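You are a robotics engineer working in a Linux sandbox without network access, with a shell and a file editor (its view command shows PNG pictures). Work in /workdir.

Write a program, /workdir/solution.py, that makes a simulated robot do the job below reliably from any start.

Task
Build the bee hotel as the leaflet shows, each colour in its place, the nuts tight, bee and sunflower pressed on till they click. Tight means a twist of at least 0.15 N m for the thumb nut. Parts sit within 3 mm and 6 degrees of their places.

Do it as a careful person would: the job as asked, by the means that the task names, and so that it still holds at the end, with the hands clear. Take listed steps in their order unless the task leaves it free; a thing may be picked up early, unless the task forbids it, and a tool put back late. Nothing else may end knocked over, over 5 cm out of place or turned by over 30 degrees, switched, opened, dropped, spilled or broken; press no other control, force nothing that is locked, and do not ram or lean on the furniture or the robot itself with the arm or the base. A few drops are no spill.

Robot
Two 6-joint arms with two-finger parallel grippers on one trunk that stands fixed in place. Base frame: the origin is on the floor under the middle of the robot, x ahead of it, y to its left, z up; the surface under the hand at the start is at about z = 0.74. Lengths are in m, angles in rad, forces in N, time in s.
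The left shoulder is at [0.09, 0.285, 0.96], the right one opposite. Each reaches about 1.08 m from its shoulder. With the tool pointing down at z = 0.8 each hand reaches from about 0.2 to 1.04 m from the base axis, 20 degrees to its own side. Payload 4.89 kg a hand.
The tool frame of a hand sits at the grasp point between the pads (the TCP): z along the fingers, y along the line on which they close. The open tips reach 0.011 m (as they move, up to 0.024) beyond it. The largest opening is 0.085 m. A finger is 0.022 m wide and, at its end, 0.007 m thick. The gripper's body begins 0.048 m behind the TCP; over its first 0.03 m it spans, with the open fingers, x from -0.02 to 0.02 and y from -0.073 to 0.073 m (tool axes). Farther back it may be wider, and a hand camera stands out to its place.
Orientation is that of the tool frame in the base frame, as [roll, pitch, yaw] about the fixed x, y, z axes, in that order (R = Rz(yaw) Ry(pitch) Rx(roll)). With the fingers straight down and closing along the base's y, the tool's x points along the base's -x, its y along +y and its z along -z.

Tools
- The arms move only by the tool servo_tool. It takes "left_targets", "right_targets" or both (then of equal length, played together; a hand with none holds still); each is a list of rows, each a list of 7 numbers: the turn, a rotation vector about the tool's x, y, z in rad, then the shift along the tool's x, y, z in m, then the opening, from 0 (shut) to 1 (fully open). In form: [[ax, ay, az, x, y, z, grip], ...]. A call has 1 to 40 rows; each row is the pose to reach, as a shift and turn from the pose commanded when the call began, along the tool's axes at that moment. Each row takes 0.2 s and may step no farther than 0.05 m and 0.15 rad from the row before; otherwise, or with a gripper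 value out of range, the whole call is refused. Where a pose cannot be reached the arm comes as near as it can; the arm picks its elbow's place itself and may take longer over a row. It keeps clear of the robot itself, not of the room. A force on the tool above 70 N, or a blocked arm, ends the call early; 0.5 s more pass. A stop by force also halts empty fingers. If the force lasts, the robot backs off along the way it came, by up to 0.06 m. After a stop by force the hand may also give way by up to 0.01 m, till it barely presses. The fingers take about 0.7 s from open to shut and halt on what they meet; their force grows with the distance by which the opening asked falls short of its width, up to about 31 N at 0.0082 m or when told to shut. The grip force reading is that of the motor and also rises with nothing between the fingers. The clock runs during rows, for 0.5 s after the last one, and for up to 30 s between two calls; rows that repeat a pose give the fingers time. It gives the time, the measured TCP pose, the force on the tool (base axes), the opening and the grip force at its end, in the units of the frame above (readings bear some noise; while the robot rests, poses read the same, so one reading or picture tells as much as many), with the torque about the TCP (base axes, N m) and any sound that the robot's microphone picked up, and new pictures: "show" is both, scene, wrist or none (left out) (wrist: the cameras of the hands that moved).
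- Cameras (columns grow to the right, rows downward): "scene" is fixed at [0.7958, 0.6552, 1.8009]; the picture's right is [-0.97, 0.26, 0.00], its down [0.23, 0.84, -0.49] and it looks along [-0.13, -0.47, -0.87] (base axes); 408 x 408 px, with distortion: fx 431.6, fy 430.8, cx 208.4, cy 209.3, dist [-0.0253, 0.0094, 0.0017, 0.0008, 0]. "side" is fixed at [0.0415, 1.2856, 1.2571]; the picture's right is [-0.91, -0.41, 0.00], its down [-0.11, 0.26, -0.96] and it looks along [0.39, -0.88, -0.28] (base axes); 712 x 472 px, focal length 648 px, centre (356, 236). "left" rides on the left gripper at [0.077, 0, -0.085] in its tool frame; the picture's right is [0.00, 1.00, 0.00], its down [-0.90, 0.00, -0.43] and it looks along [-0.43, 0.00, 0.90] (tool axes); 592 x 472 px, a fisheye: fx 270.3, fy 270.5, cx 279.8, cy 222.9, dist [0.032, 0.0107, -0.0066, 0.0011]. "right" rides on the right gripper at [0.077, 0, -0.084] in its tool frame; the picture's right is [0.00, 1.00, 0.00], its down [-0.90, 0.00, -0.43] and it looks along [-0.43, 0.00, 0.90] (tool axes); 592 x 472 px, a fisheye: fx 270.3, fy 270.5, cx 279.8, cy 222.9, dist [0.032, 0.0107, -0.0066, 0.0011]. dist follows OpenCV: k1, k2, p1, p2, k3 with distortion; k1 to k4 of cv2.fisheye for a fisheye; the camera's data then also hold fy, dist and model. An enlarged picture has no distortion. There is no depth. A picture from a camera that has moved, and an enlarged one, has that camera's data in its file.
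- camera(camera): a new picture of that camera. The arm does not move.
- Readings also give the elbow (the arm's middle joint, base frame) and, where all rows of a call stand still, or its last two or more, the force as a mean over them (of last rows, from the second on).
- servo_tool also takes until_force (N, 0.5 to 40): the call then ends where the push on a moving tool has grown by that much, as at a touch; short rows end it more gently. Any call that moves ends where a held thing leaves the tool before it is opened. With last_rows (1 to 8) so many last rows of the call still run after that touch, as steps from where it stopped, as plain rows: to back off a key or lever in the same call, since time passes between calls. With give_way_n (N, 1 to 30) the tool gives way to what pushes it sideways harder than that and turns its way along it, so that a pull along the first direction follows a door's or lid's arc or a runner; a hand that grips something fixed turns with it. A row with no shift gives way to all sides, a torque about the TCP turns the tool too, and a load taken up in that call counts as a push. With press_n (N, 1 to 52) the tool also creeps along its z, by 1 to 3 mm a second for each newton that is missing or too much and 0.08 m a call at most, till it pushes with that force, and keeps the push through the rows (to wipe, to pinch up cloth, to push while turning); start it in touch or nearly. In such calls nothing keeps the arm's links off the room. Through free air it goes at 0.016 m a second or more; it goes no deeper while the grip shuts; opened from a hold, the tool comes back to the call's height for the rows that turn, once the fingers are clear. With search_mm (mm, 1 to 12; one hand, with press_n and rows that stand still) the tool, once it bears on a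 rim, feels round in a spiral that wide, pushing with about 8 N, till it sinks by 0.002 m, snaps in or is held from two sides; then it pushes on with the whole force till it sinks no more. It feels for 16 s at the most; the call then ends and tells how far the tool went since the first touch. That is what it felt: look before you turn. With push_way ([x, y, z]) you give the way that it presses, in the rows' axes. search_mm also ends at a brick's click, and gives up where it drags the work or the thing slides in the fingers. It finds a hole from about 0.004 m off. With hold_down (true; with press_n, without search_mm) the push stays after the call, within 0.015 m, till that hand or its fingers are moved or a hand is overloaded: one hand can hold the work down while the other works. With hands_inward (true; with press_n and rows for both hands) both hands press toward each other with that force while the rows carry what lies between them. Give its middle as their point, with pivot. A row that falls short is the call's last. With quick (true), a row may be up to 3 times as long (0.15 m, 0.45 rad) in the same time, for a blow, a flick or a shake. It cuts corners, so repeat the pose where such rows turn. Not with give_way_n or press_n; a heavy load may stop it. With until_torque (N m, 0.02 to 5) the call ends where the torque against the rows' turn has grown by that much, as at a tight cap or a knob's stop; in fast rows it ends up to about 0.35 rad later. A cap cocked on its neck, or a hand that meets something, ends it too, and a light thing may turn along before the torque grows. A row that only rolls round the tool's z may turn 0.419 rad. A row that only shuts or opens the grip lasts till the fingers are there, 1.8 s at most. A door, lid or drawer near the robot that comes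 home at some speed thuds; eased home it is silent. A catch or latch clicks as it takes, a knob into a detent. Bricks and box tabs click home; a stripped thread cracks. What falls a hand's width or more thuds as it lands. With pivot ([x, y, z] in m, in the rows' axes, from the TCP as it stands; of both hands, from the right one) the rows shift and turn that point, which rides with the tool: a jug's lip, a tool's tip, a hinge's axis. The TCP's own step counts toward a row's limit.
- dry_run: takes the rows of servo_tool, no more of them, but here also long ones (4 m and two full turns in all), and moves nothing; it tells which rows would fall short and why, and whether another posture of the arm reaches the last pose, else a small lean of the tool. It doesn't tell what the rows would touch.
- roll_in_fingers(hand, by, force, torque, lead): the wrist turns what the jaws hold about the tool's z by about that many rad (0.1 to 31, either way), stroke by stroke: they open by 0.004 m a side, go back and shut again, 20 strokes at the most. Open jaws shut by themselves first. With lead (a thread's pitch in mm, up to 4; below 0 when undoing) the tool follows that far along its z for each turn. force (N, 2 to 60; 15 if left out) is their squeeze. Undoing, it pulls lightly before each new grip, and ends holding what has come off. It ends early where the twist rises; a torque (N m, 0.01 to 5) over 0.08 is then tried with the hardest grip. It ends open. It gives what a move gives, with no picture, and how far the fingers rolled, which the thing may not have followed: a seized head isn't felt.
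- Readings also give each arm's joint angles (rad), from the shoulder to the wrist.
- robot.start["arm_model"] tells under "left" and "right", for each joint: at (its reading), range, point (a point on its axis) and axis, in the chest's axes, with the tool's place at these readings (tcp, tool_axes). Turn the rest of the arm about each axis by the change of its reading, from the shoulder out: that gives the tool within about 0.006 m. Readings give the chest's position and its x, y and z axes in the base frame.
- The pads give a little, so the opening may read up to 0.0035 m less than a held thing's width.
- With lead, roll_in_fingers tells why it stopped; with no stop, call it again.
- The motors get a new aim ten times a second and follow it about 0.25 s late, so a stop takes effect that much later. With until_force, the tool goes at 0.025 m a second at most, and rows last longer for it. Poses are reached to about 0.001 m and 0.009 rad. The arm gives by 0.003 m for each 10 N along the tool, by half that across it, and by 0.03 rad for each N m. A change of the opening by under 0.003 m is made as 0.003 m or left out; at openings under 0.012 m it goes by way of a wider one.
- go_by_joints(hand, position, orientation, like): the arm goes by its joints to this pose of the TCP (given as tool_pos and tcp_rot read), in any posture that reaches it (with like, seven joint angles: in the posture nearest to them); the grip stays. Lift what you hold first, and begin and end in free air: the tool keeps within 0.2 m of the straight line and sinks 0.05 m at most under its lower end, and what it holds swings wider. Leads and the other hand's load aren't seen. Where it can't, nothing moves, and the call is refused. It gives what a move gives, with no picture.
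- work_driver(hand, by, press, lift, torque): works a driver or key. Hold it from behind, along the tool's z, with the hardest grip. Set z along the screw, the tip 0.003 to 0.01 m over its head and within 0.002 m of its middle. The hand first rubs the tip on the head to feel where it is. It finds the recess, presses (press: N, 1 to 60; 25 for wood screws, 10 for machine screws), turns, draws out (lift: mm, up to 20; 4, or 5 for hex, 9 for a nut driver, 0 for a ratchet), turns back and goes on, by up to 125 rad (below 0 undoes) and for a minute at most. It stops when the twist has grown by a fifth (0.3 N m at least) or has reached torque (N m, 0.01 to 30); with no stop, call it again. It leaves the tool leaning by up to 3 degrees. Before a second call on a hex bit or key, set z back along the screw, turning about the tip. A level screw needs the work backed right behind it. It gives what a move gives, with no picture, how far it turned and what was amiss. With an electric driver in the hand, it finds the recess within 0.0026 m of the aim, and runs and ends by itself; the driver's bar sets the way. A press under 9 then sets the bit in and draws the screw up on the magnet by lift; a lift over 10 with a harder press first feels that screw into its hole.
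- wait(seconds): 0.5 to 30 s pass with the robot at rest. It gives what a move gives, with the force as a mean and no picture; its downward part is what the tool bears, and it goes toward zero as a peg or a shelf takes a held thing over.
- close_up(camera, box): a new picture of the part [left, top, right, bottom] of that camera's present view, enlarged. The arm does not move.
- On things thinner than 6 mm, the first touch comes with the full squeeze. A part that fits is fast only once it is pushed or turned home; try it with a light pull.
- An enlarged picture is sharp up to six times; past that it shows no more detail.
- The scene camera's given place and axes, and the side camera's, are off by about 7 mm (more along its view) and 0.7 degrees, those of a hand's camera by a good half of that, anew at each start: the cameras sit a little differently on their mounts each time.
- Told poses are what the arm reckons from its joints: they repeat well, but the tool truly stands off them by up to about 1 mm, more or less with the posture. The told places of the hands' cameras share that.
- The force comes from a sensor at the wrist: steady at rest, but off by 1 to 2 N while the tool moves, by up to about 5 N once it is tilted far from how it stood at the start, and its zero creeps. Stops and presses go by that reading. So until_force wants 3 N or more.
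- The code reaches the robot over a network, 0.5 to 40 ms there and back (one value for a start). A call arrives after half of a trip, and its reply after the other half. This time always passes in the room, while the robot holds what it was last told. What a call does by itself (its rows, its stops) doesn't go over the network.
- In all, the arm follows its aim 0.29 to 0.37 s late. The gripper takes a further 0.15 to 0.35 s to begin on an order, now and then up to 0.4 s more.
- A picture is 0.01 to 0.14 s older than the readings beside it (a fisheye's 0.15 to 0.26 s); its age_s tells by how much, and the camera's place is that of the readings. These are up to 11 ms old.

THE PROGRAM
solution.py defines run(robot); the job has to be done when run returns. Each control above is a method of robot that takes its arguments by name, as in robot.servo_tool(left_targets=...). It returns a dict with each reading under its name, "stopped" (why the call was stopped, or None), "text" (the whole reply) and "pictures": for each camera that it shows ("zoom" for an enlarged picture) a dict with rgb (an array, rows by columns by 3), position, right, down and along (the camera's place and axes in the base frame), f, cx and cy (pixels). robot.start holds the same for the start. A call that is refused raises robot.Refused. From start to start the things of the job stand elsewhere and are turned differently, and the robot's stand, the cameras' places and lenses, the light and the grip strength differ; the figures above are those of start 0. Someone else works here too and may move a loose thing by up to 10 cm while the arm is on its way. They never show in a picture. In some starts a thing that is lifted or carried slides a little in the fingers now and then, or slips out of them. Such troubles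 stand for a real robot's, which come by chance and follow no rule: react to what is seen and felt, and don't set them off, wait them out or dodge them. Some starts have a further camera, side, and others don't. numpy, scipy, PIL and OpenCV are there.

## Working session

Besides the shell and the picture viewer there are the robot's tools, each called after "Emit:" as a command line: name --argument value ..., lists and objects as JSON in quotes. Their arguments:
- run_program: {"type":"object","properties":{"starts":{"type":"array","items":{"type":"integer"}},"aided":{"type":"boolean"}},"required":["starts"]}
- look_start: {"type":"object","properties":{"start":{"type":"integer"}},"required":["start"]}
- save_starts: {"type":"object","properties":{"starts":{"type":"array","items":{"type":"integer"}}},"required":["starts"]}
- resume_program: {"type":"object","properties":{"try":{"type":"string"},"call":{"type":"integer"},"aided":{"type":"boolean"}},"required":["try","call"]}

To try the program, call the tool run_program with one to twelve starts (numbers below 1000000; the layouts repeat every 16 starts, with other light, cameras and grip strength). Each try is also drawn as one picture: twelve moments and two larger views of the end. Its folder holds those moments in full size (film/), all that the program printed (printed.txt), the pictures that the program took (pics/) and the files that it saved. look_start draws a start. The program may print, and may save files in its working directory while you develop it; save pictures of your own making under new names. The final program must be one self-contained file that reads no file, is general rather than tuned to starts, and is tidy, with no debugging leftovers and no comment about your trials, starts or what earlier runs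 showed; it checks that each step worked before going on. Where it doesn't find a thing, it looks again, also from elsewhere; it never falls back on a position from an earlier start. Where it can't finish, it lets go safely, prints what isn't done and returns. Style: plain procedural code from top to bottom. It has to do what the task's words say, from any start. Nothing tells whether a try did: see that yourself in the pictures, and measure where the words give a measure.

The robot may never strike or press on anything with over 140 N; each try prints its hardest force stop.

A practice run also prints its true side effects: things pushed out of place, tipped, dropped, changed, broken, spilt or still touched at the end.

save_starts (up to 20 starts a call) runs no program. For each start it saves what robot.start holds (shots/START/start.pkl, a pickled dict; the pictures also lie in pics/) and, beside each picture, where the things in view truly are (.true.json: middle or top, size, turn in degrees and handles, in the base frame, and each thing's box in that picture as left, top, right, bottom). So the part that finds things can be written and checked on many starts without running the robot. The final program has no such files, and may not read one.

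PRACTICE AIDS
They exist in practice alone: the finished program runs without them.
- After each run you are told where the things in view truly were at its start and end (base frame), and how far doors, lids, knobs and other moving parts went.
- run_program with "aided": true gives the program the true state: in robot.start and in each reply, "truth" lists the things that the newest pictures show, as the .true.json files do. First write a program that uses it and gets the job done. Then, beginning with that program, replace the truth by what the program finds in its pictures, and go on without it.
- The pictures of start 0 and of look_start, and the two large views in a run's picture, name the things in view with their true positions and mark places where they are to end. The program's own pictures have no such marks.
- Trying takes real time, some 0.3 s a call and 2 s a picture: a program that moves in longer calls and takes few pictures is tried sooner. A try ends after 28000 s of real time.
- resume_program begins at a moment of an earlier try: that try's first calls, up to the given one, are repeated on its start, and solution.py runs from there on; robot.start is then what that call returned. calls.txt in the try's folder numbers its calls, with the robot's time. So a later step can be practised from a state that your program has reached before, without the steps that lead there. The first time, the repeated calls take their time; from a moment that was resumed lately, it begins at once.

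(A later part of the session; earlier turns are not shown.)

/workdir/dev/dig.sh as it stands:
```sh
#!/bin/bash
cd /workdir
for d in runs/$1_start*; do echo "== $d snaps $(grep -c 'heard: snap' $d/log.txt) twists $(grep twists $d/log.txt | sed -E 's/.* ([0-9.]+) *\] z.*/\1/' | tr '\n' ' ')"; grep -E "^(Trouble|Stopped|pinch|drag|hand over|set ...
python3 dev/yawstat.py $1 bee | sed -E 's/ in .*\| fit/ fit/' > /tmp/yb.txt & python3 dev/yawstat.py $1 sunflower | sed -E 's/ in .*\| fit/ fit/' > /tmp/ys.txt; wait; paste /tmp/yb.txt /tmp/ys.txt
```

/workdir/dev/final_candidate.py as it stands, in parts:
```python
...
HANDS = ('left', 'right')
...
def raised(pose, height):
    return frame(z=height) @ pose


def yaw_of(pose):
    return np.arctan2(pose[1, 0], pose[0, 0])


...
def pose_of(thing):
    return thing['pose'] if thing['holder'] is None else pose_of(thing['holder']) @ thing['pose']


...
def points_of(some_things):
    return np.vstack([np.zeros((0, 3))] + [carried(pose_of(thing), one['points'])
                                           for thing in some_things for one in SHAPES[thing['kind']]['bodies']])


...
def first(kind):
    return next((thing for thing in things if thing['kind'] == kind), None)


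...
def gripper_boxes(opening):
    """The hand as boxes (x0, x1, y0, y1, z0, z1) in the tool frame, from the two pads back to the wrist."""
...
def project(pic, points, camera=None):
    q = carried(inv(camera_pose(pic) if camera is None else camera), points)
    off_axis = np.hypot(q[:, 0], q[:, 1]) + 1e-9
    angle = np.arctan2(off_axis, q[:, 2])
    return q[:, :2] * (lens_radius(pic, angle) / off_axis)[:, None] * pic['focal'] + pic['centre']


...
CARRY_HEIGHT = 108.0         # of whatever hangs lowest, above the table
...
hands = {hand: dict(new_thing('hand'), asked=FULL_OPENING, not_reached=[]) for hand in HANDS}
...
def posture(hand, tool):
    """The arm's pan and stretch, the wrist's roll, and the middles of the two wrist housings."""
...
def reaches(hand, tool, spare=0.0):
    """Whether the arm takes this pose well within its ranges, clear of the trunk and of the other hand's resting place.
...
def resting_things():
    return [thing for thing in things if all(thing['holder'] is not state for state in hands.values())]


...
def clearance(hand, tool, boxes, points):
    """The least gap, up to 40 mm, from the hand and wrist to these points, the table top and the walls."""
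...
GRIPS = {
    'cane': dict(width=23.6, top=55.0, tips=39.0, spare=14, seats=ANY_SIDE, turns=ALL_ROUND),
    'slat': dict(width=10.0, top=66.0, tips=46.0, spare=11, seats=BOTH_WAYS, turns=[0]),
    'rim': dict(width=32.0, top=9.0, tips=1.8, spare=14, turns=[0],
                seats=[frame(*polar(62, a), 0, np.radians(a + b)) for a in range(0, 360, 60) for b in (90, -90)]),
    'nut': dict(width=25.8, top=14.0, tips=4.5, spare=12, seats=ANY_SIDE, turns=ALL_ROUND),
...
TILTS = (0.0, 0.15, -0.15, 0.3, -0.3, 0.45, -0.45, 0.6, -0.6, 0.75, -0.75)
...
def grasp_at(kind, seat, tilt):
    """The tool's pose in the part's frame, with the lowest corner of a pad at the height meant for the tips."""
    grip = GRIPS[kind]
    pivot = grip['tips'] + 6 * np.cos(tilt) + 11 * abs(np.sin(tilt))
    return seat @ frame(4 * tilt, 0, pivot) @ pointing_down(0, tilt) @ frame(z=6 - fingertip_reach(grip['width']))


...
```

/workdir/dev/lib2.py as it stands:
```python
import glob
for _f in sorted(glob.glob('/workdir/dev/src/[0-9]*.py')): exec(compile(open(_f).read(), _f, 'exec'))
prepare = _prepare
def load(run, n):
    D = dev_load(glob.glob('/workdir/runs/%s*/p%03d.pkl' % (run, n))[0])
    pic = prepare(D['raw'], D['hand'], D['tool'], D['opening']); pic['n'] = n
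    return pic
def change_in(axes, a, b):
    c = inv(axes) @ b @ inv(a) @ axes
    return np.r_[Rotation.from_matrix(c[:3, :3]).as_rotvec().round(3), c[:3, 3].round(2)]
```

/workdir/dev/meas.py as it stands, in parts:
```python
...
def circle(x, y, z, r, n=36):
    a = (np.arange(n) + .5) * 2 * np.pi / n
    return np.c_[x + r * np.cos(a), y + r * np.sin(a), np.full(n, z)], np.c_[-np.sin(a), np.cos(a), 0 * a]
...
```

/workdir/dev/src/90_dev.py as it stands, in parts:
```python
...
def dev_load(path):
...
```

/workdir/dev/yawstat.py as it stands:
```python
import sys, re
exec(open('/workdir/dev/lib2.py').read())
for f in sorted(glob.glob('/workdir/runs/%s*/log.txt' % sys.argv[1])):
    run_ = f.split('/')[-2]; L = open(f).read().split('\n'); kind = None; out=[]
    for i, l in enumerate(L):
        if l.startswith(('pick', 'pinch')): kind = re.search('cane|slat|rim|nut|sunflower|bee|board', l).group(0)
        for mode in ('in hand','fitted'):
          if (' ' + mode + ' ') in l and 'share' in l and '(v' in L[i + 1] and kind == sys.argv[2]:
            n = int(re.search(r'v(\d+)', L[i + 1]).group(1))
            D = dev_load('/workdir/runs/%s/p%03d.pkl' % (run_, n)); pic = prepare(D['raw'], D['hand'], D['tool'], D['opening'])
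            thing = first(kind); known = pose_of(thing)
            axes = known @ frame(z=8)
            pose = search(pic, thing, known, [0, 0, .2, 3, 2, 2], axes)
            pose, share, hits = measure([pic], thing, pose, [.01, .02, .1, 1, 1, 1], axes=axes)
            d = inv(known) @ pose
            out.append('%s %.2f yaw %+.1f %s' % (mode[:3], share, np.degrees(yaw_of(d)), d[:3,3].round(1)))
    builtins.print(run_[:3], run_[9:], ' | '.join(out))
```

```bash
cd /workdir; dev/dig.sh 033 2>&1 | cut -c1-220; grep -H "turn share" runs/033*/log.txt | sed -E 's/runs.033_//; s/.log.txt//' | tr '\n' ';'
```

```text
== runs/033_start86 snaps 2 twists 0.27 0.25 0.27 
Trouble: the right hand was held up on its way: stopped in row 5 (right hand): the held thing left the tool; 
  examine nut share 0.90 hits 398 middle [869.5 -91.9   7.3] lean 3.13 (x134 call 462)
pinch nut left 25.8 cost 65.0 tilt 0.79 after 2.36
set down nut [559. 228. 753.]
  examine nut share 0.92 hits 391 middle [553.6 223.2  13.1] lean 1.55 (x141 call 486)
pinch nut right 25.8 cost 6.8 tilt 0.77 after 0.79
set down nut [578. -25. 744.]
  examine nut share 0.97 hits 333 middle [578.3 -25.5   6.7] lean 0.03 (x148 call 510)
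The bee hotel is built.
== runs/033_start87 snaps 2 twists 0.28 0.22 0.27 
Trouble: the nut is not where it was.
  examine nut share 0.99 hits 346 middle [831.9 150.1   6.6] lean 0.01 (x119 call 320)
set down nut [628. 150. 739.]
set down nut [628. 150. 739.]
  pushed True -0.16 [-5.1 -2.1 23.6]
Trouble: the right hand was held up on its way: stopped in row 13 (right hand): the held thing left the tool; 
  examine bee share 0.94 hits 374 middle [ 718.7 -239.3    6.7] lean 0.02 (x175 call 621)
The bee hotel is built.
== runs/033_start88 snaps 2 twists 0.3 0.1 0.28 0.24 
Trouble: the bee is not where it was.
  examine bee share 0.92 hits 368 middle [ 892.5 -352.1    6.7] lean 0.01 (x148 call 550)
The bee hotel is built.
== runs/033_start89 snaps 2 twists 0.3 0.24 0.24 
The bee hotel is built.
== runs/033_start90 snaps 2 twists 0.27 0.16 0.25 0.25 
set down nut [ 553. -150.  739.]
set down nut [ 553. -150.  739.]
The bee hotel is built.
== runs/033_start91 snaps 2 twists 0.27 0.24 0.25 
set down green cane [627. 125. 738.]
set down nut [628. 150. 739.]
set down nut [628. 125. 739.]
  pushed True -0.72 [-7.5 -2.3 24.4]
The bee hotel is built.
== runs/033_start92 snaps 2 twists 0.28 0.23 0.24 
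Trouble: the rim is not where it was.
  examine rim share 0.88 hits 1445 middle [ 747.9 -530.5    7.1] lean 0.00 (x114 call 305)
set down nut [613. 175. 740.]
The bee hotel is built.
== runs/033_start93 snaps 1 twists 0.27 0.26 0.28 
draw board [-64.  11.]
set down yellow slat [580. 200. 739.]
set down nut [603.  25. 739.]
set down nut [603.  25. 739.]
Trouble: the nut is not where it was.
  examine nut share 0.99 hits 348 middle [646.4 109.6   6.4] lean 0.01 (x155 call 531)
Trouble: no hand can bring a bee to its place.
Trouble: no hand can bring a bee to its place.
Trouble: no hand can bring a bee to its place.
Trouble: no hand can bring a bee to its place.
Trouble: no hand can bring a bee to its place.
Trouble: no hand can bring a bee to its place.
Trouble: no hand can bring a bee to its place.
Trouble: no hand can bring a bee to its place.
Trouble: no hand can bring a bee to its place.
Trouble: no hand can bring a bee to its place.
Trouble: no hand can bring a bee to its place.
Trouble: no hand can bring a bee to its place.
Trouble: no hand can bring a bee to its place.
Trouble: no hand can bring a bee to its place.
Trouble: no hand can bring a bee to its place.
Trouble: no hand can bring a bee to its place.
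Trouble: no hand can bring a bee to its place.
Trouble: no hand can bring a bee to its place.
Trouble: no hand can bring a bee to its place.
Trouble: no hand can bring a bee to its place.
Stopped, as no hand can bring a bee to its place. Not done: bee
033 86 fit 0.86 yaw +0.9 [ 1.1 -0.4 -0.2]	033 86 fit 0.97 yaw -0.1 [-0.1 -0.4  0.2]
033 87 fit 0.83 yaw -0.6 [ 0.5 -0.3  0.3]	033 87 fit 0.92 yaw +0.3 [-0.8 -0.6  0.5]
033 88 fit 0.81 yaw +0.4 [ 0.8 -0.1 -0.8]	033 88 fit 0.97 yaw -0.1 [-0.1  0.3  0.1]
033 89 fit 0.91 yaw +0.5 [ 1.  -0.5  0.1]	033 89 fit 0.96 yaw +0.1 [-0.6  0.5  0.3]
033 90 fit 0.94 yaw +2.7 [0.5 0.6 0.3]	033 90 fit 0.98 yaw +0.1 [-1.   0.2  0.1]
033 91 fit 0.92 yaw +0.1 [ 0.9 -1.1 -0.5]	033 91 fit 0.93 yaw -0.4 [0.1 0.1 0.5]
033 92 fit 0.80 yaw -0.8 [ 0.  -0.1  0.2]	033 92 fit 0.97 yaw +0.4 [-0.5 -0.4  0.3]
033 93 	033 93 fit 0.97 yaw +0.2 [-0.1  0.3  0.3]
start86:  turn share 0.90 angle 0.6;start86:  turn share 0.83 angle 0.7;start87:  turn share 0.86 angle 0.4;start87:  turn share 0.83 angle -0.5;start88:  turn share 0.95 angle 0.5;start88:  turn share 0.83 angle 0.3;start89:  turn share 0.78 angle 1.6;start89:  turn share 0.90 angle 0.7;start90:  turn share 0.94 angle 1.4;start90:  turn share 0.92 angle 1.7;start91:  turn share 0.95 angle 0.5;start91:  turn share 0.92 angle 0.1;start92:  turn share 0.98 angle -0.2;start92:  turn share 0.83 angle -0.7;
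```

```bash
cd /workdir; cat dev/src/40_plan.py | sed -n '30,132p'; ls runs/033_start93 | grep state | tail -4; sed -n '50,78p' dev/src/30_arms.py; sed -n '1,20p' dev/src/30_arms.py
```

```text
def depth_of(thing):
    """How far down a part's sides the fingers reach."""
    return GRIPS[thing['kind']]['top'] - GRIPS[thing['kind']]['tips']


def release_height(thing):
    """Green canes go between others, so the fingers stay above those and let them slide the last bit."""
    return 56.8 - GRIPS['cane']['tips'] if thing['colour'] == 'green' else 0.0


def cost_at(hand, tool, opening, points, rise):
    """How awkward a pose, and the way up from it, is: infinite where it is out of reach or too tight."""
    if not (reaches(hand, tool, 3) and reaches(hand, raised(tool, rise), 3)):
        return np.inf
    gap = clearance(hand, tool, gripper_boxes(opening), points)
    _, stretch, roll, _ = posture(hand, tool)
    if gap < 1.0:
        return np.inf
    failures = sum(norm(pose[:2, 3] - tool[:2, 3]) < 45 and norm(pose[:3, :3] - tool[:3, :3]) < 0.5
                   for pose in hands[hand]['not_reached'])
    return 10 / gap + (roll / 3) ** 4 + (stretch / LONGEST_STRETCH) ** 30 + 5 * failures


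def share_unseen(thing, tool):
    """The share of a part's top that other things hide from the camera just before the grasp."""
    points = points_of([thing])
    points = points[points[:, 2] > points[:, 2].max() - 8][::4]
    eye = carried(raised(tool, depth_of(thing) + 6), CAMERA_PLACE)
    unseen = np.zeros(len(points), bool)
    for other in resting_things():
        if other is not thing and norm(pose_of(other)[:2, 3] - eye[:2]) < 260:
            unseen |= hidden(points, eye, pose_of(other), SHAPES[other['kind']]['bodies'], 1.0)
    return unseen.mean()


def cheapest_plan(thing, targets, tilts):
    """The best hand and grasp to bring a part to one of the target poses, and the turn that it gets there."""
    kind, grip, start = thing['kind'], GRIPS[thing['kind']], pose_of(thing)
    points = points_of([other for other in resting_things() if other is not thing])
    middle = first('board')['pose'][:3, 3]
    best = dict(cost=np.inf)
    for tilt in tilts:
        for hand in HANDS:
            known = {}
            for seat in grip['seats']:
                grasp = grasp_at(kind, seat, tilt)
                taking = 8 * abs(tilt)
                if taking < best['cost']:
                    taking += cost_at(hand, start @ grasp, grip['width'] + grip['spare'], points, CARRY_HEIGHT)
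                if taking < best['cost']:
                    taking += 8 * share_unseen(thing, start @ grasp)
                for target in targets if taking < best['cost'] else ():
                    for turn in grip['turns']:
                        tool = target @ frame(yaw=turn) @ grasp
                        key = tuple(tool.round(3).ravel() + 0.0)
                        if key not in known:
                            offset = tool[:2, 3] - middle[:2]
                            known[key] = 0.3 * (1 - offset @ tool[:2, 0] / max(30, norm(offset))) + cost_at(
                                hand, raised(tool, release_height(thing)), grip['width'] + LETTING_GO, points,
                                table_height[hand] + CARRY_HEIGHT - target[2, 3])
                        if taking + known[key] < best['cost']:
                            best = dict(cost=taking + known[key], hand=hand, thing=thing, seat=seat,
                                        grasp=grasp, width=grip['width'], turn=turn)
                            best['tilt'] = tilt  # dev
    return best


def free_spots(thing):
    """Poses on the table, within easy reach of both hands if possible, with room all round."""
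    points = points_of([other for other in resting_things() if other is not thing])[::3, :2]
    table = first('table')['pose']
    size = norm(points_of([new_thing(thing['kind'])])[:, :2], axis=1).max()
    spots = []
    for x in np.arange(-400 + size + 50, 200, 25) + table[0, 3]:
        for y in np.arange(-400, 401, 25):
            room = norm(points - [x, y], axis=1).min() - size
            farthest = max(norm(state['shoulder'][:2] - [x, y]) for state in hands.values())
            if room > 25 and x > 380:
                spots.append((min(room, 80) - max(0.0, farthest - 820), x, y))
    return [frame(x, y, table[2, 3], yaw_of(pose_of(thing))) for _, x, y in sorted(spots, reverse=True)[:3]]


def plan_for(parts, place):
    """Chooses one of the like parts, and a plan that fits it or else first sets it down within better reach."""
    tilts = TILTS[:1] if parts[0]['kind'] == 'nut' else TILTS[:7]
    plans = []
    for thing in sorted(parts, key=lambda part: pose_of(part)[0, 3]):
        plans.append(dict(cheapest_plan(thing, [first('board')['pose'] @ place], tilts), direct=True))
        if plans[-1]['cost'] < 6:
            return plans[-1]
    for thing in parts if min(plan['cost'] for plan in plans) > 12 else ():
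        relay = cheapest_plan(thing, free_spots(thing), TILTS)
        plans.append(dict(relay, cost=relay['cost'] + 8 + 100 * thing['moves'], direct=False))
    best = min(plans, key=lambda plan: plan['cost'])
    if best['cost'] > 300:
        raise Trouble(f'no hand can bring a {name_of(parts[0])} to its place')
    return best


state0651.pkl
state0653.pkl
state0655.pkl
state0657.pkl
    return frame(yaw=yaw) @ twist([0, np.pi - tilt, 0, 0, 0, 0])


def posture(hand, tool):
    """The arm's pan and stretch, the wrist's roll, and the middles of the two wrist housings."""
    side = 1 if hand == 'left' else -1
    shoulder = hands[hand]['shoulder']
    wrist = tool[:3, 3] - 242 * tool[:3, 2] - shoulder
    pan = np.arctan2(wrist[1], wrist[0]) + side * np.arcsin(min(1.0, 134 / norm(wrist[:2])))
    across = np.array([-np.sin(pan), np.cos(pan), 0])
    ahead = np.cross(tool[:3, 2], across)
    ahead /= norm(ahead)
    housings = np.array([wrist - 100 * ahead, wrist - 100 * ahead + side * 134 * across])
    roll = np.arctan2(-tool[:3, 1] @ ahead, tool[:3, 1] @ np.cross(ahead, tool[:3, 2]))
    return pan, norm(housings[1]), roll, housings + shoulder


def reaches(hand, tool, spare=0.0):
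    """Whether the arm takes this pose well within its ranges, clear of the trunk and of the other hand's resting place.

    The tool must not point far to the arm's side, since two axes of the wrist line up there."""
    pan, stretch, roll, housings = posture(hand, tool)
    sideways = tool[1, 2] * np.cos(pan) - tool[0, 2] * np.sin(pan)
    from_trunk = norm((housings[0] - hands[hand]['shoulder'])[::2])
    from_other = norm(tool[:2, 3] - 242 * tool[:2, 2] - rest_pose(other_hand(hand))[:2, 3])
    return (190 < stretch < LONGEST_STRETCH - spare and abs(roll) < WIDEST_ROLL - spare / 40 and abs(pan) < 1.25
            and abs(sideways) < 0.73 - spare / 200 and from_trunk > 195 + 2 * spare and from_other > 130 + 2 * spare)


# ---------------------------------------------------------------- the arms

FULL_OPENING = 85.0
LONGEST_STRETCH = 806.0      # from the shoulder to the end of the forearm
WIDEST_ROLL = 2.9
CARRY_HEIGHT = 108.0         # of whatever hangs lowest, above the table
CAMERA_PLACE = np.array([77.0, 0.0, -85.0])

link = dict(robot=None, surveys=0, heard='', plan=None)
hands = {hand: dict(new_thing('hand'), asked=FULL_OPENING, not_reached=[]) for hand in HANDS}


class Trouble(Exception):
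    """A step did not work; the message says how."""


class Missing(Trouble):
    """A thing is not where it was last seen."""
```

View /workdir/runs/033_start93/film.png

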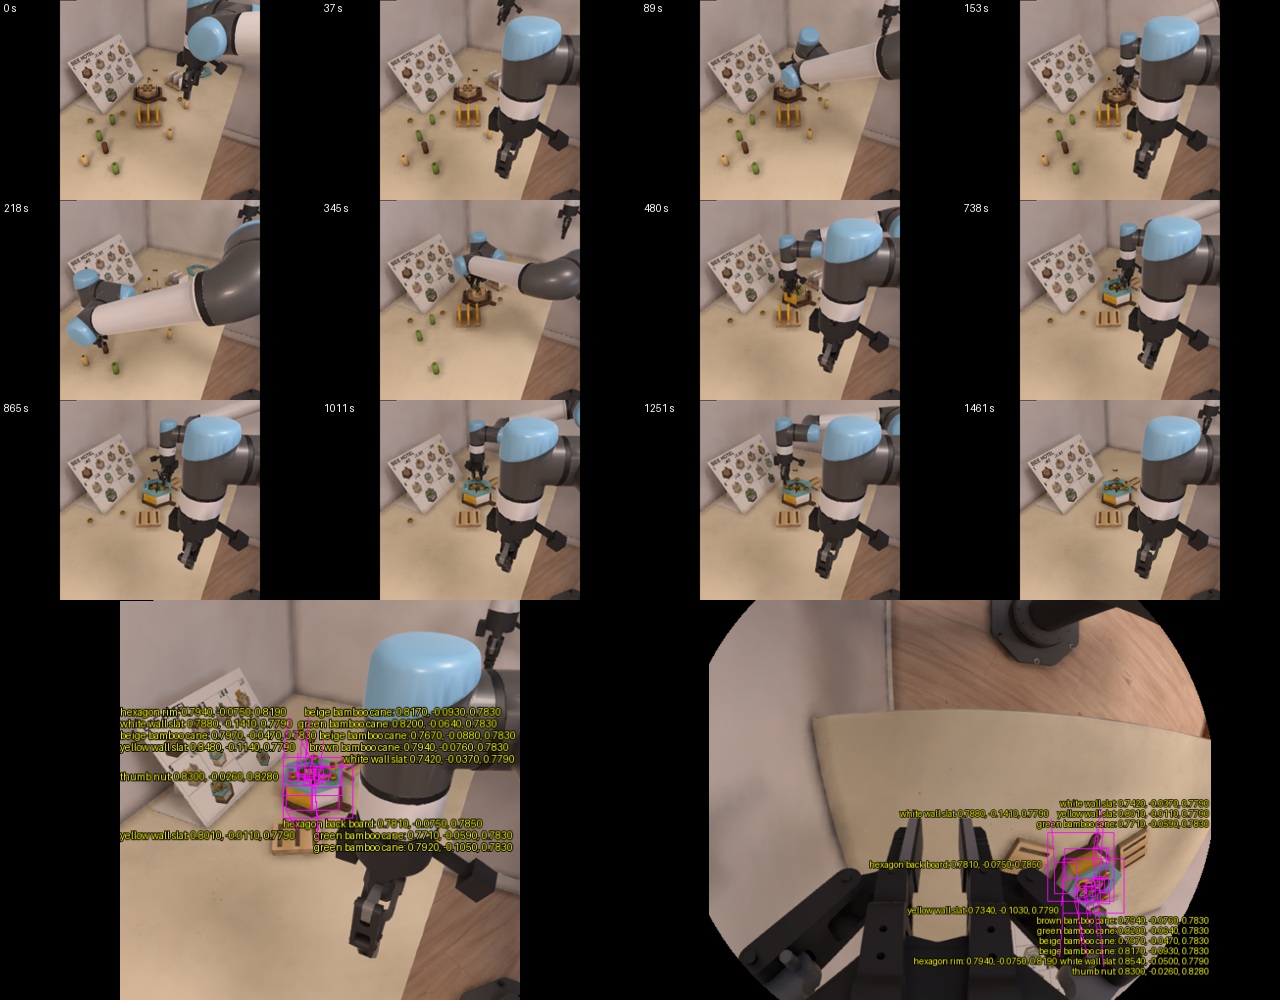

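```bash
cd /workdir/dev; cat > /tmp/q.py <<'EOF'
exec(open('/workdir/dev/lib2.py').read())
P = builtins.print
dev_load('/workdir/runs/033_start93/state0657.pkl')
for t in things:
    if not t['done']: P(t['kind'], t['colour'], pose_of(t)[:3, 3].round(), np.degrees(yaw_of(pose_of(t))).round(), t['fallen'], t['moves'])
bee = first('bee'); P({h: (hands[h]['shoulder'], len(hands[h]['not_reached'])) for h in HANDS})
points = points_of([o for o in resting_things() if o is not bee])
for hand in HANDS:
    for si, seat in enumerate(GRIPS['bee']['seats']):
        for tilt in TILTS:
            tool = pose_of(bee) @ grasp_at('bee', seat, tilt)
            pan, st, roll, ho = posture(hand, tool); sw = tool[1, 2] * np.cos(pan) - tool[0, 2] * np.sin(pan)
            st2 = posture(hand, raised(tool, CARRY_HEIGHT))[1]
            if st < 900: P(hand, si, tilt, 'pan %.2f stretch %.0f/%.0f roll %.2f side %.2f' % (pan, st, st2, roll, sw), reaches(hand, tool, 3), 'gap %.1f' % clearance(hand, tool, gripper_boxes(30), points))
EOF
python3 /tmp/q.py; grep -n "bee" ../runs/033_start93/log.txt | head -5 | cut -c1-200; ls -d ../runs/*_start{13,29,45,61,77}
```

```text
table None [790. -60. 740.] 0.0 False 0
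leaflet None [980. -40. 740.] 2.0 False 0
board None [794. -75. 740.] 84.0 False 0
rack yellow [749. 103. 740.] -61.0 False 0
rack white [ 739. -256.  739.] -110.0 False 0
bee None [ 984. -236.  739.] 100.0 False 0
{'left': (array([ 60.1, 419.8, 960. ]), 0), 'right': (array([  60.1, -420.2,  960. ]), 0)}
right 0 0.0 pan 0.05 stretch 834/847 roll 1.69 side 0.00 False gap 0.0
right 0 0.15 pan 0.01 stretch 834/847 roll 1.73 side 0.15 False gap 0.0
right 0 -0.15 pan 0.09 stretch 835/848 roll 1.65 side -0.15 False gap 0.0
right 0 0.3 pan -0.03 stretch 835/848 roll 1.78 side 0.29 False gap 0.0
right 0 -0.3 pan 0.13 stretch 838/850 roll 1.61 side -0.30 False gap 0.0
right 0 0.45 pan -0.06 stretch 838/850 roll 1.83 side 0.42 False gap 0.0
right 0 -0.45 pan 0.17 stretch 842/852 roll 1.57 side -0.43 False gap 0.0
right 0 0.6 pan -0.10 stretch 842/853 roll 1.90 side 0.54 False gap 0.0
right 0 -0.6 pan 0.21 stretch 847/855 roll 1.53 side -0.56 False gap 0.0
right 0 0.75 pan -0.13 stretch 849/857 roll 1.97 side 0.65 False gap 0.0
right 0 -0.75 pan 0.24 stretch 853/858 roll 1.48 side -0.68 False gap 0.0
right 1 0.0 pan 0.05 stretch 834/847 roll -1.45 side -0.00 False gap 0.0
right 1 0.15 pan 0.09 stretch 835/848 roll -1.49 side -0.15 False gap 0.0
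right 1 -0.15 pan 0.01 stretch 834/847 roll -1.41 side 0.15 False gap 0.0
right 1 0.3 pan 0.13 stretch 838/850 roll -1.53 side -0.30 False gap 0.0
right 1 -0.3 pan -0.03 stretch 835/848 roll -1.36 side 0.29 False gap 0.0
right 1 0.45 pan 0.17 stretch 842/852 roll -1.57 side -0.43 False gap 0.0
right 1 -0.45 pan -0.06 stretch 838/850 roll -1.31 side 0.42 False gap 0.0
right 1 0.6 pan 0.21 stretch 847/855 roll -1.61 side -0.56 False gap 0.0
right 1 -0.6 pan -0.10 stretch 842/853 roll -1.24 side 0.54 False gap 0.0
right 1 0.75 pan 0.24 stretch 853/858 roll -1.66 side -0.68 False gap 0.0
right 1 -0.75 pan -0.13 stretch 849/857 roll -1.17 side 0.65 False gap 0.0
33:  find bee 0.44 [ 980. -234.] 100.0
57:  find bee 0.45 [ 982. -234.] 100.0
389:  find bee 0.45 [ 984. -236.] 100.0
447:Trouble: no hand can bring a bee to its place.
449:Trouble: no hand can bring a bee to its place.
../runs/005_start13
../runs/016_start13
../runs/020_start29
../runs/024_start45
../runs/027_start61
../runs/029_start77
```

```bash
cd /workdir; grep -H -E "find bee|pick bee" runs/0{16_start13,20_start29,24_start45,27_start61,29_start77}/log.txt | cut -c1-120; sed -n '1,36p' runs/033_start93/log.txt | cut -c1-140; sed -n '23,98p' dev/src/50_look.py
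```

```text
runs/024_start45/log.txt:  find bee 0.47 [ 942. -354.] -160.0
runs/024_start45/log.txt:  find bee 0.49 [ 942. -354.] -160.0
runs/024_start45/log.txt:  find bee 0.52 [ 942. -354.] -160.0
runs/024_start45/log.txt:  find bee 0.5 [ 942. -354.] -160.0
runs/024_start45/log.txt:  find bee 0.51 [ 942. -354.] -160.0
runs/024_start45/log.txt:  find bee 0.5 [ 942. -354.] -160.0
runs/024_start45/log.txt:  find bee 0.48 [ 942. -354.] -160.0
runs/024_start45/log.txt:  find bee 0.5 [ 942. -354.] -160.0
runs/027_start61/log.txt:  find bee 0.45 [ 944. -356.] -160.0
runs/027_start61/log.txt:  find bee 0.45 [ 944. -356.] -160.0
runs/027_start61/log.txt:  find bee 0.47 [ 944. -356.] -160.0
runs/027_start61/log.txt:  find bee 0.46 [ 944. -356.] -160.0
runs/027_start61/log.txt:  find bee 0.47 [ 944. -356.] -160.0
runs/027_start61/log.txt:pick bee right 0.0 5.1 True [ 944. -356.]
runs/029_start77/log.txt:  find bee 0.46 [ 942. -354.] -160.0
runs/029_start77/log.txt:  find bee 0.42 [ 942. -352.] -160.0
runs/029_start77/log.txt:  find bee 0.46 [ 942. -354.] -160.0
runs/029_start77/log.txt:pick bee right 0.0 5.1 True [ 942. -354.]
  find table 0.81 [790. -60.] 0.0
  find leaflet 0.78 [980. -40.] 2.0
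  find board 0.6 [860. -92.] 90.0
  view share 0.97 hits 635
  view share 1.00 hits 642
  view share 0.98 hits 608
  view share 0.97 hits 592
  view share 0.98 hits 581
  view share 0.98 hits 617
calibrated right 6 [0.0035 0.0057 0.0069] [ 2.68 -1.53 -2.43] [-0.001  0.    -0.043  7.266  4.03  -0.212] 0.086 0.26
  view share 0.99 hits 614
  view share 0.99 hits 588
  view share 0.99 hits 617
  view share 0.99 hits 618
  view share 1.00 hits 598
  view share 1.00 hits 624
calibrated left 6 [-0.006  -0.0058 -0.0026] [-0.71  0.39 -7.97] [-0.    -0.     0.001  0.8    0.554 -0.404] 0.063 0.18
  find board 0.84 [853. -86.] 88.0
  find rim 0.85 [ 668. -480.] 30.0
  find yellow rack 0.67 [747. 103.] -60.0
  find white rack 0.72 [ 738. -257.] -110.0
  find green cane 0.72 [720. 416.] 0.0
  find green cane 0.63 [882. 312.] 0.0
  find green cane 0.58 [892. 202.] 0.0
  find brown cane 0.58 [814. 354.] 0.0
  find beige cane 0.76 [606. 166.] 0.0
  find beige cane 0.73 [848. 438.] 0.0
  find beige cane 0.69 [612. -64.] 0.0
  find sunflower 0.67 [ 926. -230.] 0.0
  find nut 0.85 [888. 122.] 0.0
  find nut 0.84 [ 666. -118.] 0.0
  find nut 0.8 [1000.  240.] 0.0
  find bee 0.44 [ 980. -234.] 100.0
  [state at call 51]
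pick board right 0.0 0.5 None [853. -86.]
  shares [0.98 0.98]  locate board score 0.76 share 0.98 hits 446 [2.7  1.24 0.6 ] -0.1
def survey_pictures():
    """Pictures of the whole table, taken from somewhat different places each time."""
    link['surveys'] += 1
    shift = polar(35 * (link['surveys'] > 1), 130 * link['surveys'])
    pics = []
    for hand, ys in (('left', (370, 90)), ('right', (-170, -450))):
        stops = [(x, y) for y, xs in zip(ys, ((480, 650, 810), (810, 650, 480))) for x in xs]
        for x, y in stops if hand == 'right' else stops[::-1]:
            goal = frame(x + shift[0], y + shift[1], 1065) @ pointing_down(0, 0.25 if x > 800 else 0)
            while not reaches(hand, goal, 5):
                goal = frame(x=-10) @ goal
            travel(hand, goal, None if load_of(hands[hand]) else FULL_OPENING)
            pics.append(wide_picture(hand, call('camera', camera=hand)))
    return pics


# For a search of the table: the size of a cell, the turns to try in degrees, and the least score.
SEARCHES = {
    'table': (10, [0], 0.4), 'leaflet': (5, range(-12, 13, 2), 0.4), 'board': (4, range(0, 360, 6), 0.22),
    'rack': (3, range(-180, 0, 5), 0.3), 'rim': (2, range(0, 60, 6), 0.45), 'slat': (2, range(0, 180, 6), 0.5),
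    'cane': (2, [0], 0.33), 'sunflower': (2, [0], 0.45), 'nut': (2, [0], 0.42), 'bee': (2, range(0, 360, 20), 0.25)}

# What lies on the table, the largest first: kind, colour and how many.
KIT = (('rim', None, 1), ('rack', 'yellow', 1), ('rack', 'white', 1), ('slat', 'yellow', 3), ('slat', 'white', 3),
       ('cane', 'green', 3), ('cane', 'brown', 1), ('cane', 'beige', 3), ('sunflower', None, 1), ('nut', None, 3),
       ('bee', None, 1))


def table_area():
    x, y = first('table')['pose'][:2, 3]
    return x - 370, x + 340, y - 620, y + 620


def find(pics, thing, area, turns=None, avoid=()):
    """Searches the area for a thing, and tells whether it is there; turns count from its known one."""
    cell, all_turns, least = SEARCHES[thing['kind']]
    yaws = np.radians(all_turns) if turns is None else yaw_of(thing['pose']) + np.radians(turns)
    score, pose = match(pics, thing, area, cell, yaws, avoid=avoid)
    print('  find', name_of(thing), round(score, 2), pose[:2, 3].round(), np.degrees(yaw_of(pose)).round())  # dev
    if score > least:
        thing['pose'] = pose
    return score > least


def find_furniture(pics):
    for kind in ('table', 'leaflet', 'board'):
        thing = first(kind) or new_thing(kind)
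        if not find(pics, thing, (550, 1000, -350, 200) if kind == 'table' else table_area()):
            raise Trouble(f'the {kind} was not found')
        things[:] = others_than(thing) + [thing]


def check_places(pics):
    """Follows the board and the racks, and forgets the parts that are no longer where they were."""
    for thing in list(things):
        if thing['kind'] in ('board', 'rack'):
            find(pics, thing, around(thing['pose'], 130), range(-45, 46, 3))
        elif thing['tries'] > 1 or thing['kind'] in GRIPS and thing['holder'] is None and (
                thing['fallen'] or not find(pics, thing, around(thing['pose'], 6), [0])):
            forget(thing)


def find_parts(pics, untouched=False):
    """Searches the table for the things that are missing; once the work has begun, they may lie any way up."""
    check_places(pics)
    for kind, colour, count in KIT:
        for _ in range(count - len(all_like(kind, colour))):
            thing = new_thing(kind, colour)
            new = [thing] + [new_thing('slat', colour, slot, thing) for slot in RACK_SLOTS if kind == 'rack']
            standing = [other for other in things if other['holder'] is None]
            things.extend(new)
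            if not (find(pics, thing, table_area(), avoid=standing) if untouched or kind == 'rack'
                    else any(examine(thing, spot) for spot in stray_spots(pics, thing))):
                del things[-len(new):]

grep: runs/016_start13/log.txt: No such file or directory
```

```bash
cd /workdir; cat dev/src/55_stray.py; sed -n '104,178p' dev/src/20_vision.py; sed -n '152,176p' dev/src/50_look.py
```

```text
# ---------------------------------------------------------------- finding a part that has gone astray

def colours_of(thing):
    """A thing's colours, the most telling one first."""
    return {'rim': ['teal'], 'nut': ['yellow', 'glare'], 'sunflower': ['yellow', 'brown'],
            'bee': ['yellow', 'black', 'white'], 'board': ['brown'], 'rack': ['wood'],
            }.get(thing['kind'], [thing['colour']])


def stray_share(pic, thing, colours):
    """For each pixel over the table, how far it has one of the colours with no known thing to account for that."""
    pieces = [(carried(pose_of(other), one['points']),
               other['kind'] != 'leaflet' and colours_of(other)[0] not in colours)
              for other in resting_things() if other is not thing for one in SHAPES[other['kind']]['bodies']]
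    table_top = carried(first('table')['pose'], along(at_height(oblong(-392, 392, -642, 642), 0), 20)[0])
    telling = cv2.fillPoly(np.zeros_like(pic['clear']), [project(pic, table_top).round().astype(np.int32)], 1.0)
    for points, unlike in sorted(pieces, key=lambda piece: piece[0][:, 2].max()):
        cv2.fillConvexPoly(telling, cv2.convexHull(project(pic, points).round().astype(np.int32)), float(unlike))
    share = sum(share_of(pic, colour) for colour in colours).clip(0, 1)
    return share * cv2.erode(telling, np.ones((9, 9))) * pic['clear']


def stray_spots(pics, thing):
    """Up to three points at which the survey shows a part's colour unaccounted for, the likeliest first."""
    x0, x1, y0, y1 = table_area()
    xs, ys, zs = np.arange(x0 - 15, x1 + 15, 3), np.arange(y0 - 15, y1 + 15, 3), (8, 28, 52, 80)
    shares = [stray_share(pic, thing, colours_of(thing)[:1]) for pic in pics]
    blur = extent_of(thing)[1] / 6
    maps = np.array([gaussian_filter(plan_view(pics, shares, z, xs, ys), blur, mode='constant') for z in zs])
    spots = []
    while len(spots) < 3 and maps.max() > 0.04:
        k, i, j = np.unravel_index(maps.argmax(), maps.shape)
        spots.append(np.array([xs[i], ys[j], table_height['left'] + zs[k]]))
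        print('  stray', name_of(thing), spots[-1].round(), round(maps.max(), 2))  # dev
        maps *= np.hypot(xs[:, None] - xs[i], ys - ys[j]) > 14 * blur
    return spots


def climb(misfits, starts, steps):
    """Improves each of the starts by itself, in random steps that get smaller."""
    chance, best, values = np.random.default_rng(0), starts.copy(), misfits(starts)
    for size in np.geomspace(1, 0.1, 100):
        tried = best + size * np.array(steps) * chance.standard_normal(best.shape)
        new = misfits(tried)
        best[new < values], values = tried[new < values], np.minimum(new, values)
    return best, values


def fit_stray(pics, thing, spot):
    """The pose of a part near the spot, any way up, and the share and the number of its edge points found.

    The first guesses are the poses that keep it best within its colours, and its places on the board.
    Of poses that fit about equally well, the more upright one is taken."""
    middle, radius = extent_of(thing)
    points = points_of([new_thing(thing['kind'])]) - middle
    points = points[np.argsort(-norm(points, axis=1))[:len(points) * 2 // 3:len(points) // 120 + 1]]
    shares = [stray_share(pic, thing, colours_of(thing)) for pic in pics]

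    def colour_and_area(placed):
        """For each picture and each set of points: the share that lies within the colours, and a measure of area."""
        pixels = np.array([project(pic, placed.reshape(-1, 3)).reshape(-1, len(points), 2) for pic in pics])
        spread = pixels - pixels.mean(2, keepdims=True)
        return (np.array([sample(share, at).mean(1) for share, at in zip(shares, pixels)]),
                np.linalg.det(spread.swapaxes(2, 3) @ spread).clip(0) ** 0.5)

    def misfits(turns, shifts):
        placed = points @ turns.inv().as_matrix() + shifts[:, None] + spot
        colour, area = colour_and_area(placed)
        sunk = (table_height[pics[0]['hand']] - 2 - placed[..., 2]).clip(0).mean(1)
        return -(colour ** 4 * area).sum(0) / (1 + sunk)

    def height_of(pose):
        return points_of([new_thing(thing['kind'], pose=pose)])[:, 2].min() - table_height[pics[0]['hand']]

    guesses, reach = [], max(40, radius)
    for leans in ((0, 0.3), (0.3, 1.2), (1.2, 1.9)):
        bounds = [(0, 2 * np.pi), leans, (0, 2 * np.pi), (-reach, reach), (-reach, reach), (-45, 45)]
        best = differential_evolution(lambda x: misfits(Rotation.from_euler('ZXZ', x[:3].T), x[3:].T), bounds,
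                                      popsize=30, maxiter=150, tol=1e-3, seed=0, polish=False, vectorized=True,
                                      updating='deferred').x
        turns = Rotation.from_euler('ZXZ', best[:3]) * Rotation.create_group('O')
        starts = np.tile(np.c_[turns.as_rotvec(), np.tile(best[3:], (len(turns), 1))], (2, 1))
        unclimbed = np.r_[Rotation.from_euler('ZXZ', best[:3]).as_rotvec(), best[3:]]
        ends, values = climb(lambda x: misfits(Rotation.from_rotvec(x[:, :3]), x[:, 3:]), starts,
                             [5 / radius] * 3 + [2] * 3)
        poses = [twist([*x[:3], *spot + x[3:]]) @ frame(*-middle) for x in (unclimbed, *ends[values.argsort()])]
        other = next((pose for pose in poses[2:] if abs(pose[:3, 2] @ poses[1][:3, 2]) < 0.9), poses[2])
        guesses += [pose @ flip for pose in (*poses[:2], other) for flip in turned_over(thing)]
    guesses += [raised(guess, -height_of(guess)) for guess in guesses if height_of(guess) > 5]
    guesses += [first('board')['pose'] @ place for kind, colour, place in STEPS
                if (kind, colour) == (thing['kind'], thing['colour'])]
    fits = [measure(pics, thing, guess, [4 / radius] * 3 + [4] * 3, (5, 3, 2, 1.2, 0.8), guess @ frame(*middle))
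            for guess in guesses if colour_and_area(carried(guess, points + middle))[0].mean() > 0.15]
    fits = [(pose, share - 0.06 * max(0.0, -1.5 - height_of(pose)), hits) for pose, share, hits in fits]
    print('  shares', np.round([one[1] for one in fits], 2))  # dev
    DEV['guesses'], DEV['fits'] = guesses, fits  # dev
    return max(fits, key=lambda one: (one[1] - 0.015 * lean_of(one[0])) * min(one[2], 100), default=(None, 0.0, 0))


def examine(thing, spot):
    """Looks at a spot from several sides, tells whether the part is there, and notes how it lies."""
    hand = min(HANDS, key=lambda one: (len(load_of(hands[one])), norm(hands[one]['shoulder'] - spot)))
    radius = extent_of(thing)[1]
    thing['pose'] = np.eye(4)
    pics = []
    for view in spread_views(hand, spot, 5):
        travel(hand, view, FULL_OPENING)
        for stand in [] if pics else resting_things():
            if stand['kind'] in ('board', 'rack') and norm(middle_of(stand) - spot) < 130 + radius:
                with contextlib.suppress(Missing):
                    measure_stand(hand, stand)
        pics.append(zoom(hand, spot + at_height(oval(radius + 45), 0)))
    pose, share, hits = fit_stray(pics, thing, spot) if len(pics) > 1 else (None, 0.0, 0)
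    dev_examined(pics, thing, spot, pose, share, hits)  # dev
    if share < 0.55 or hits < 40:
        return False
    pose = min((pose @ flip for flip in same_ways_up(thing)), key=lean_of)
    thing['fallen'] = lean_of(pose) * radius > 3.5
    thing['pose'] = pose
    if not thing['fallen']:
        yaw = yaw_of(pose)
        thing['pose'] = frame(*middle_of(thing), yaw) @ frame(*-extent_of(thing)[0])
    return True




def share_of(pic, colour):
    """For each pixel, from 0 to 1, how far it has this colour."""
    share = 1.0
    for tint, (low, high), soft in zip(pic['tints'], COLOURS[colour], SOFTNESS):
        share = share * np.clip(np.minimum(tint - low, high - tint) / soft + 0.5, 0, 1)
    return share


# ---------------------------------------------------------------- finding things by their colours

def paint_of(thing):
    """The colours of a thing, and of what rests in it, as (colour, weight, points in its frame)."""
    marks = []
    for one in [thing] + load_of(thing):
        place = np.eye(4) if one is thing else one['pose']
        for colour, weight, outline, z in SHAPES[one['kind']]['paint']:
            points = at_height(outline, z)
            points = along(points, 2)[0] if len(outline) < 10 else points
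            marks.append((one['colour'] if colour == 'own' else colour, weight, carried(place, points)))
    total = sum(weight for _, weight, _ in marks if weight > 0)
    return [(colour, weight / total, points) for colour, weight, points in marks]


def plan_view(pics, shares, z, xs, ys):
    """A map, on the level z above the table, merged from each picture's share of a colour."""
    knots = [np.linspace(axis[0], axis[-1], len(axis) // 5 + 2) for axis in (xs, ys)]
    among_knots = np.dstack(np.meshgrid(np.linspace(0, len(knots[1]) - 1, len(ys)),
                                        np.linspace(0, len(knots[0]) - 1, len(xs))))
    total, weights = 0.0, 1e-3
    for pic, share in zip(pics, shares):
        points = np.stack(np.meshgrid(*knots, [table_height[pic['hand']] + z], indexing='ij'), -1).reshape(-1, 3)
        steepness = (pic['told'][2, 3] - points[:, 2]) / norm(points - pic['told'][:3, 3], axis=1)
        at_knots = np.c_[project(pic, points), steepness ** 4].reshape(len(knots[0]), -1, 3)
        at_cells = sample(at_knots.astype(np.float32), among_knots)
        weight = sample(pic['clear'], at_cells[..., :2]) * at_cells[..., 2]
        total, weights = total + weight * sample(share, at_cells[..., :2]), weights + weight
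    return total / weights


def match(pics, thing, area, cell, yaws, base=0.0, avoid=()):
    """The upright pose, with its middle within the area, at which the thing's colours fit best."""
    marks = paint_of(thing)
    half = int(max(norm(points[:, :2], axis=1).max() for _, _, points in marks) / cell) + 1
    xs = np.arange(area[0] - half * cell, area[1] + (half + 1) * cell, cell)
    ys = np.arange(area[2] - half * cell, area[3] + (half + 1) * cell, cell)
    layers = {}
    for colour, weight, points in marks:
        layers.setdefault((colour, round(points[:, 2].mean() + base)), []).append((weight, points))
    maps = {(colour, z): plan_view(pics, (share_of(pic, colour) for pic in pics), z, xs, ys) for colour, z in layers}
    xs, ys = xs[half:-half], ys[half:-half]
    taken = np.zeros((len(xs), len(ys)), np.uint8)
    for other in avoid:
        for one in SHAPES[other['kind']]['bodies']:
            corners = (carried(pose_of(other), one['corners'])[:, :2] - [xs[0], ys[0]]) / cell
            cv2.fillConvexPoly(taken, cv2.convexHull(corners[:, ::-1].round().astype(np.int32)), 1)
    taken = cv2.dilate(taken, np.ones((3, 3), np.uint8), iterations=max(1, int(7 / cell)))
    best = -np.inf, None
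    for yaw in yaws:
        score = -9.0 * taken
        for key, parts in layers.items():
            kernel = np.zeros((2 * half + 1, 2 * half + 1), np.float32)
            for weight, points in parts:
                cells = (carried(frame(yaw=yaw), points)[:, :2] / cell).round().astype(int) + half
                np.add.at(kernel, (cells[:, 0], cells[:, 1]), weight / len(points))
            score = score + cv2.matchTemplate(maps[key], kernel, cv2.TM_CCORR)
        i, j = np.unravel_index(score.argmax(), score.shape)
        if score[i, j] > best[0]:
            best = float(score[i, j]), frame(xs[i], ys[j], table_height[pics[0]['hand']] + base, yaw)
    return best


def around(pose, radius):
    return pose[0, 3] - radius, pose[0, 3] + radius, pose[1, 3] - radius, pose[1, 3] + radius
def locate(hand, thing, radius):
    """Measures a resting part that should lie within the radius of its known place."""
    pic = zoom(hand, surroundings(thing, radius))
    known = pose_of(thing)
    base = known[2, 3] - table_height[hand]
    base = RACK_SLOTS[0][2, 3] if thing['holder'] else base if base > 4 else 0.0
    turns = np.radians(CLOSE_TURNS[thing['kind']])
    turning = len(turns) > 1
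    score, pose = match([pic], thing, around(known, radius), 1.0, yaw_of(known) + turns, base)
    guesses = [pose, frame(*known[:2, 3], pose[2, 3], yaw_of(pose))]
    if thing['kind'] == 'bee':
        guesses.append(pose @ frame(yaw=np.pi))
    spans = [0, 0, 0.06 * turning, 12 if thing['kind'] == 'slat' else 3, 3, 0]
    fits = [measure([pic], thing, search(pic, thing, guess, spans), [0, 0, 0.1 * turning, 2, 2, 0.15])
            for guess in guesses]
    pose, share, hits = max(fits, key=lambda one: one[1])
    print('  shares', np.round([one[1] for one in fits], 2), end='')  # dev
    print('  locate', name_of(thing), 'score %.2f share %.2f hits %d' % (score, share, hits), (pose - known)[:3, 3].round(2), np.degrees(wrapped(yaw_of(pose) - yaw_of(known))).round(1))  # dev
    if share < (0.4 if score > 0.4 else 0.85) or hits < 15:
        dev_show(pic, 'locate failed')  # dev
        raise Missing(f'the {name_of(thing)} is not where it was')
    set_pose(thing, pose)
    dev_show(pic, 'locate')  # dev
```

```bash
cd /workdir/dev; cat > /tmp/q.py <<'EOF'
exec(open('/workdir/dev/lib2.py').read())
P = builtins.print
pics = [load('033_start93', n) for n in range(3, 15)]
P([(p['n'], p['tool'][:2,3].round()) for p in pics])
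dev_load('/workdir/runs/033_start93/state0051.pkl')
ims = []
spot = np.array([[960., -290, 745]])
for p in sorted(pics, key=lambda p: norm(p['tool'][:2,3] - spot[0,:2]))[:3]:
    u = project(p, spot)[0].round().astype(int)
    im = np.ascontiguousarray(p['rgb'][..., ::-1].astype(np.uint8))
    M = np.float32([[3.5, 0, 210 - 3.5*u[0]], [0, 3.5, 210 - 3.5*u[1]]])
    im = cv2.warpAffine(im, M, (420, 420), flags=cv2.INTER_CUBIC)
    for q, c in (([980, -234, 745], (0,0,255)), ([943, -355, 745], (0,255,0))):
        v = project(p, np.array([q], float))[0]; cv2.circle(im, tuple((3.5*(v-u)+210).astype(int)), 30, c, 1)
    ims.append(im)
cv2.imwrite('/tmp/q.png', np.hstack(ims))
EOF
python3 /tmp/q.py; grep -n "'bee'" -A12 src/10_shapes.py | sed -n '1,50p'; grep -n "leaflet" -A6 src/10_shapes.py | head -40
```

```text
[(3, array([479.,  90.])), (4, array([651.,  90.])), (5, array([810.,  90.])), (6, array([810., 370.])), (7, array([650., 370.])), (8, array([480., 370.])), (9, array([ 480., -171.])), (10, array([ 650., -170.])), (11, array([ 810., -171.])), (12, array([ 809., -450.])), (13, array([ 650., -449.])), (14, array([ 480., -450.]))]
160:    'bee': dict(
161-        bodies=[body(oval(16, 8.4, corners=16), 0, 10.5),
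162-                body(oval(14, 7, corners=8), 10.5, 14.3, oval(8, 4, corners=8))],
163-        walls=[(oval(16, 8.4), 0, 10.5)],
164-        lines=[at_height(wing, 14.9) for wing in WINGS] + [at_height(oval(2.3, corners=12), 0)],
165-        paint=[('white', 0.2, oval(4.5, 1.5, (-1, 4.8 * side), -0.48 * side), 15) for side in (1, -1)]
166-        + [('black', 0.2, oval(1, 3, (13, 0)), 11), ('black', 0.1, oval(0.5, 2, (-14, 0)), 10),
167-           ('yellow', 0.15, oval(0.5, 4, (8.7, 0)), 13), ('yellow', 0.15, oval(0.5, 4, (-10, 0)), 12),
168-           ('table', 0.6, oval(23, 17), 8), ('table', -0.6, oval(12, 5), 11),
169-           ('yellow', -0.4, oval(1, 3, (13, 0)), 11)]),
170-    'board': dict(
171-        bodies=[body(hexagon(82), 0, 16), body(hexagon(47), 16, 46), body(oblong(-13, 13, 85, 120), 0, 5)]
172-        + [body(oval(3, at=p, corners=8), 16, 90) for p in STUDS],
182:    'leaflet': dict(
183-        bodies=[body(oblong(0, 200, -211, 211), 0, 262, oblong(148, 152, -211, 211))],
184-        walls=[],
185-        lines=[np.array([[0, -211, 2], [150, -211, 263], [150, 211, 263], [0, 211, 2.0]])],
186-        paint=[('white', 0.25, oblong(z * 0.577 - 1, z * 0.577 + 1, -204, 204), z) for z in (8, 60)]
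187-        + [('white', 0.125, oval(1, 4, (z * 0.577, y)), z) for z in (8, 60) for y in (-202, 202)]
188-        + [('white', -0.125, oval(1, 4, (z * 0.577, y)), z) for z in (8, 60) for y in (-224, 224)]
```

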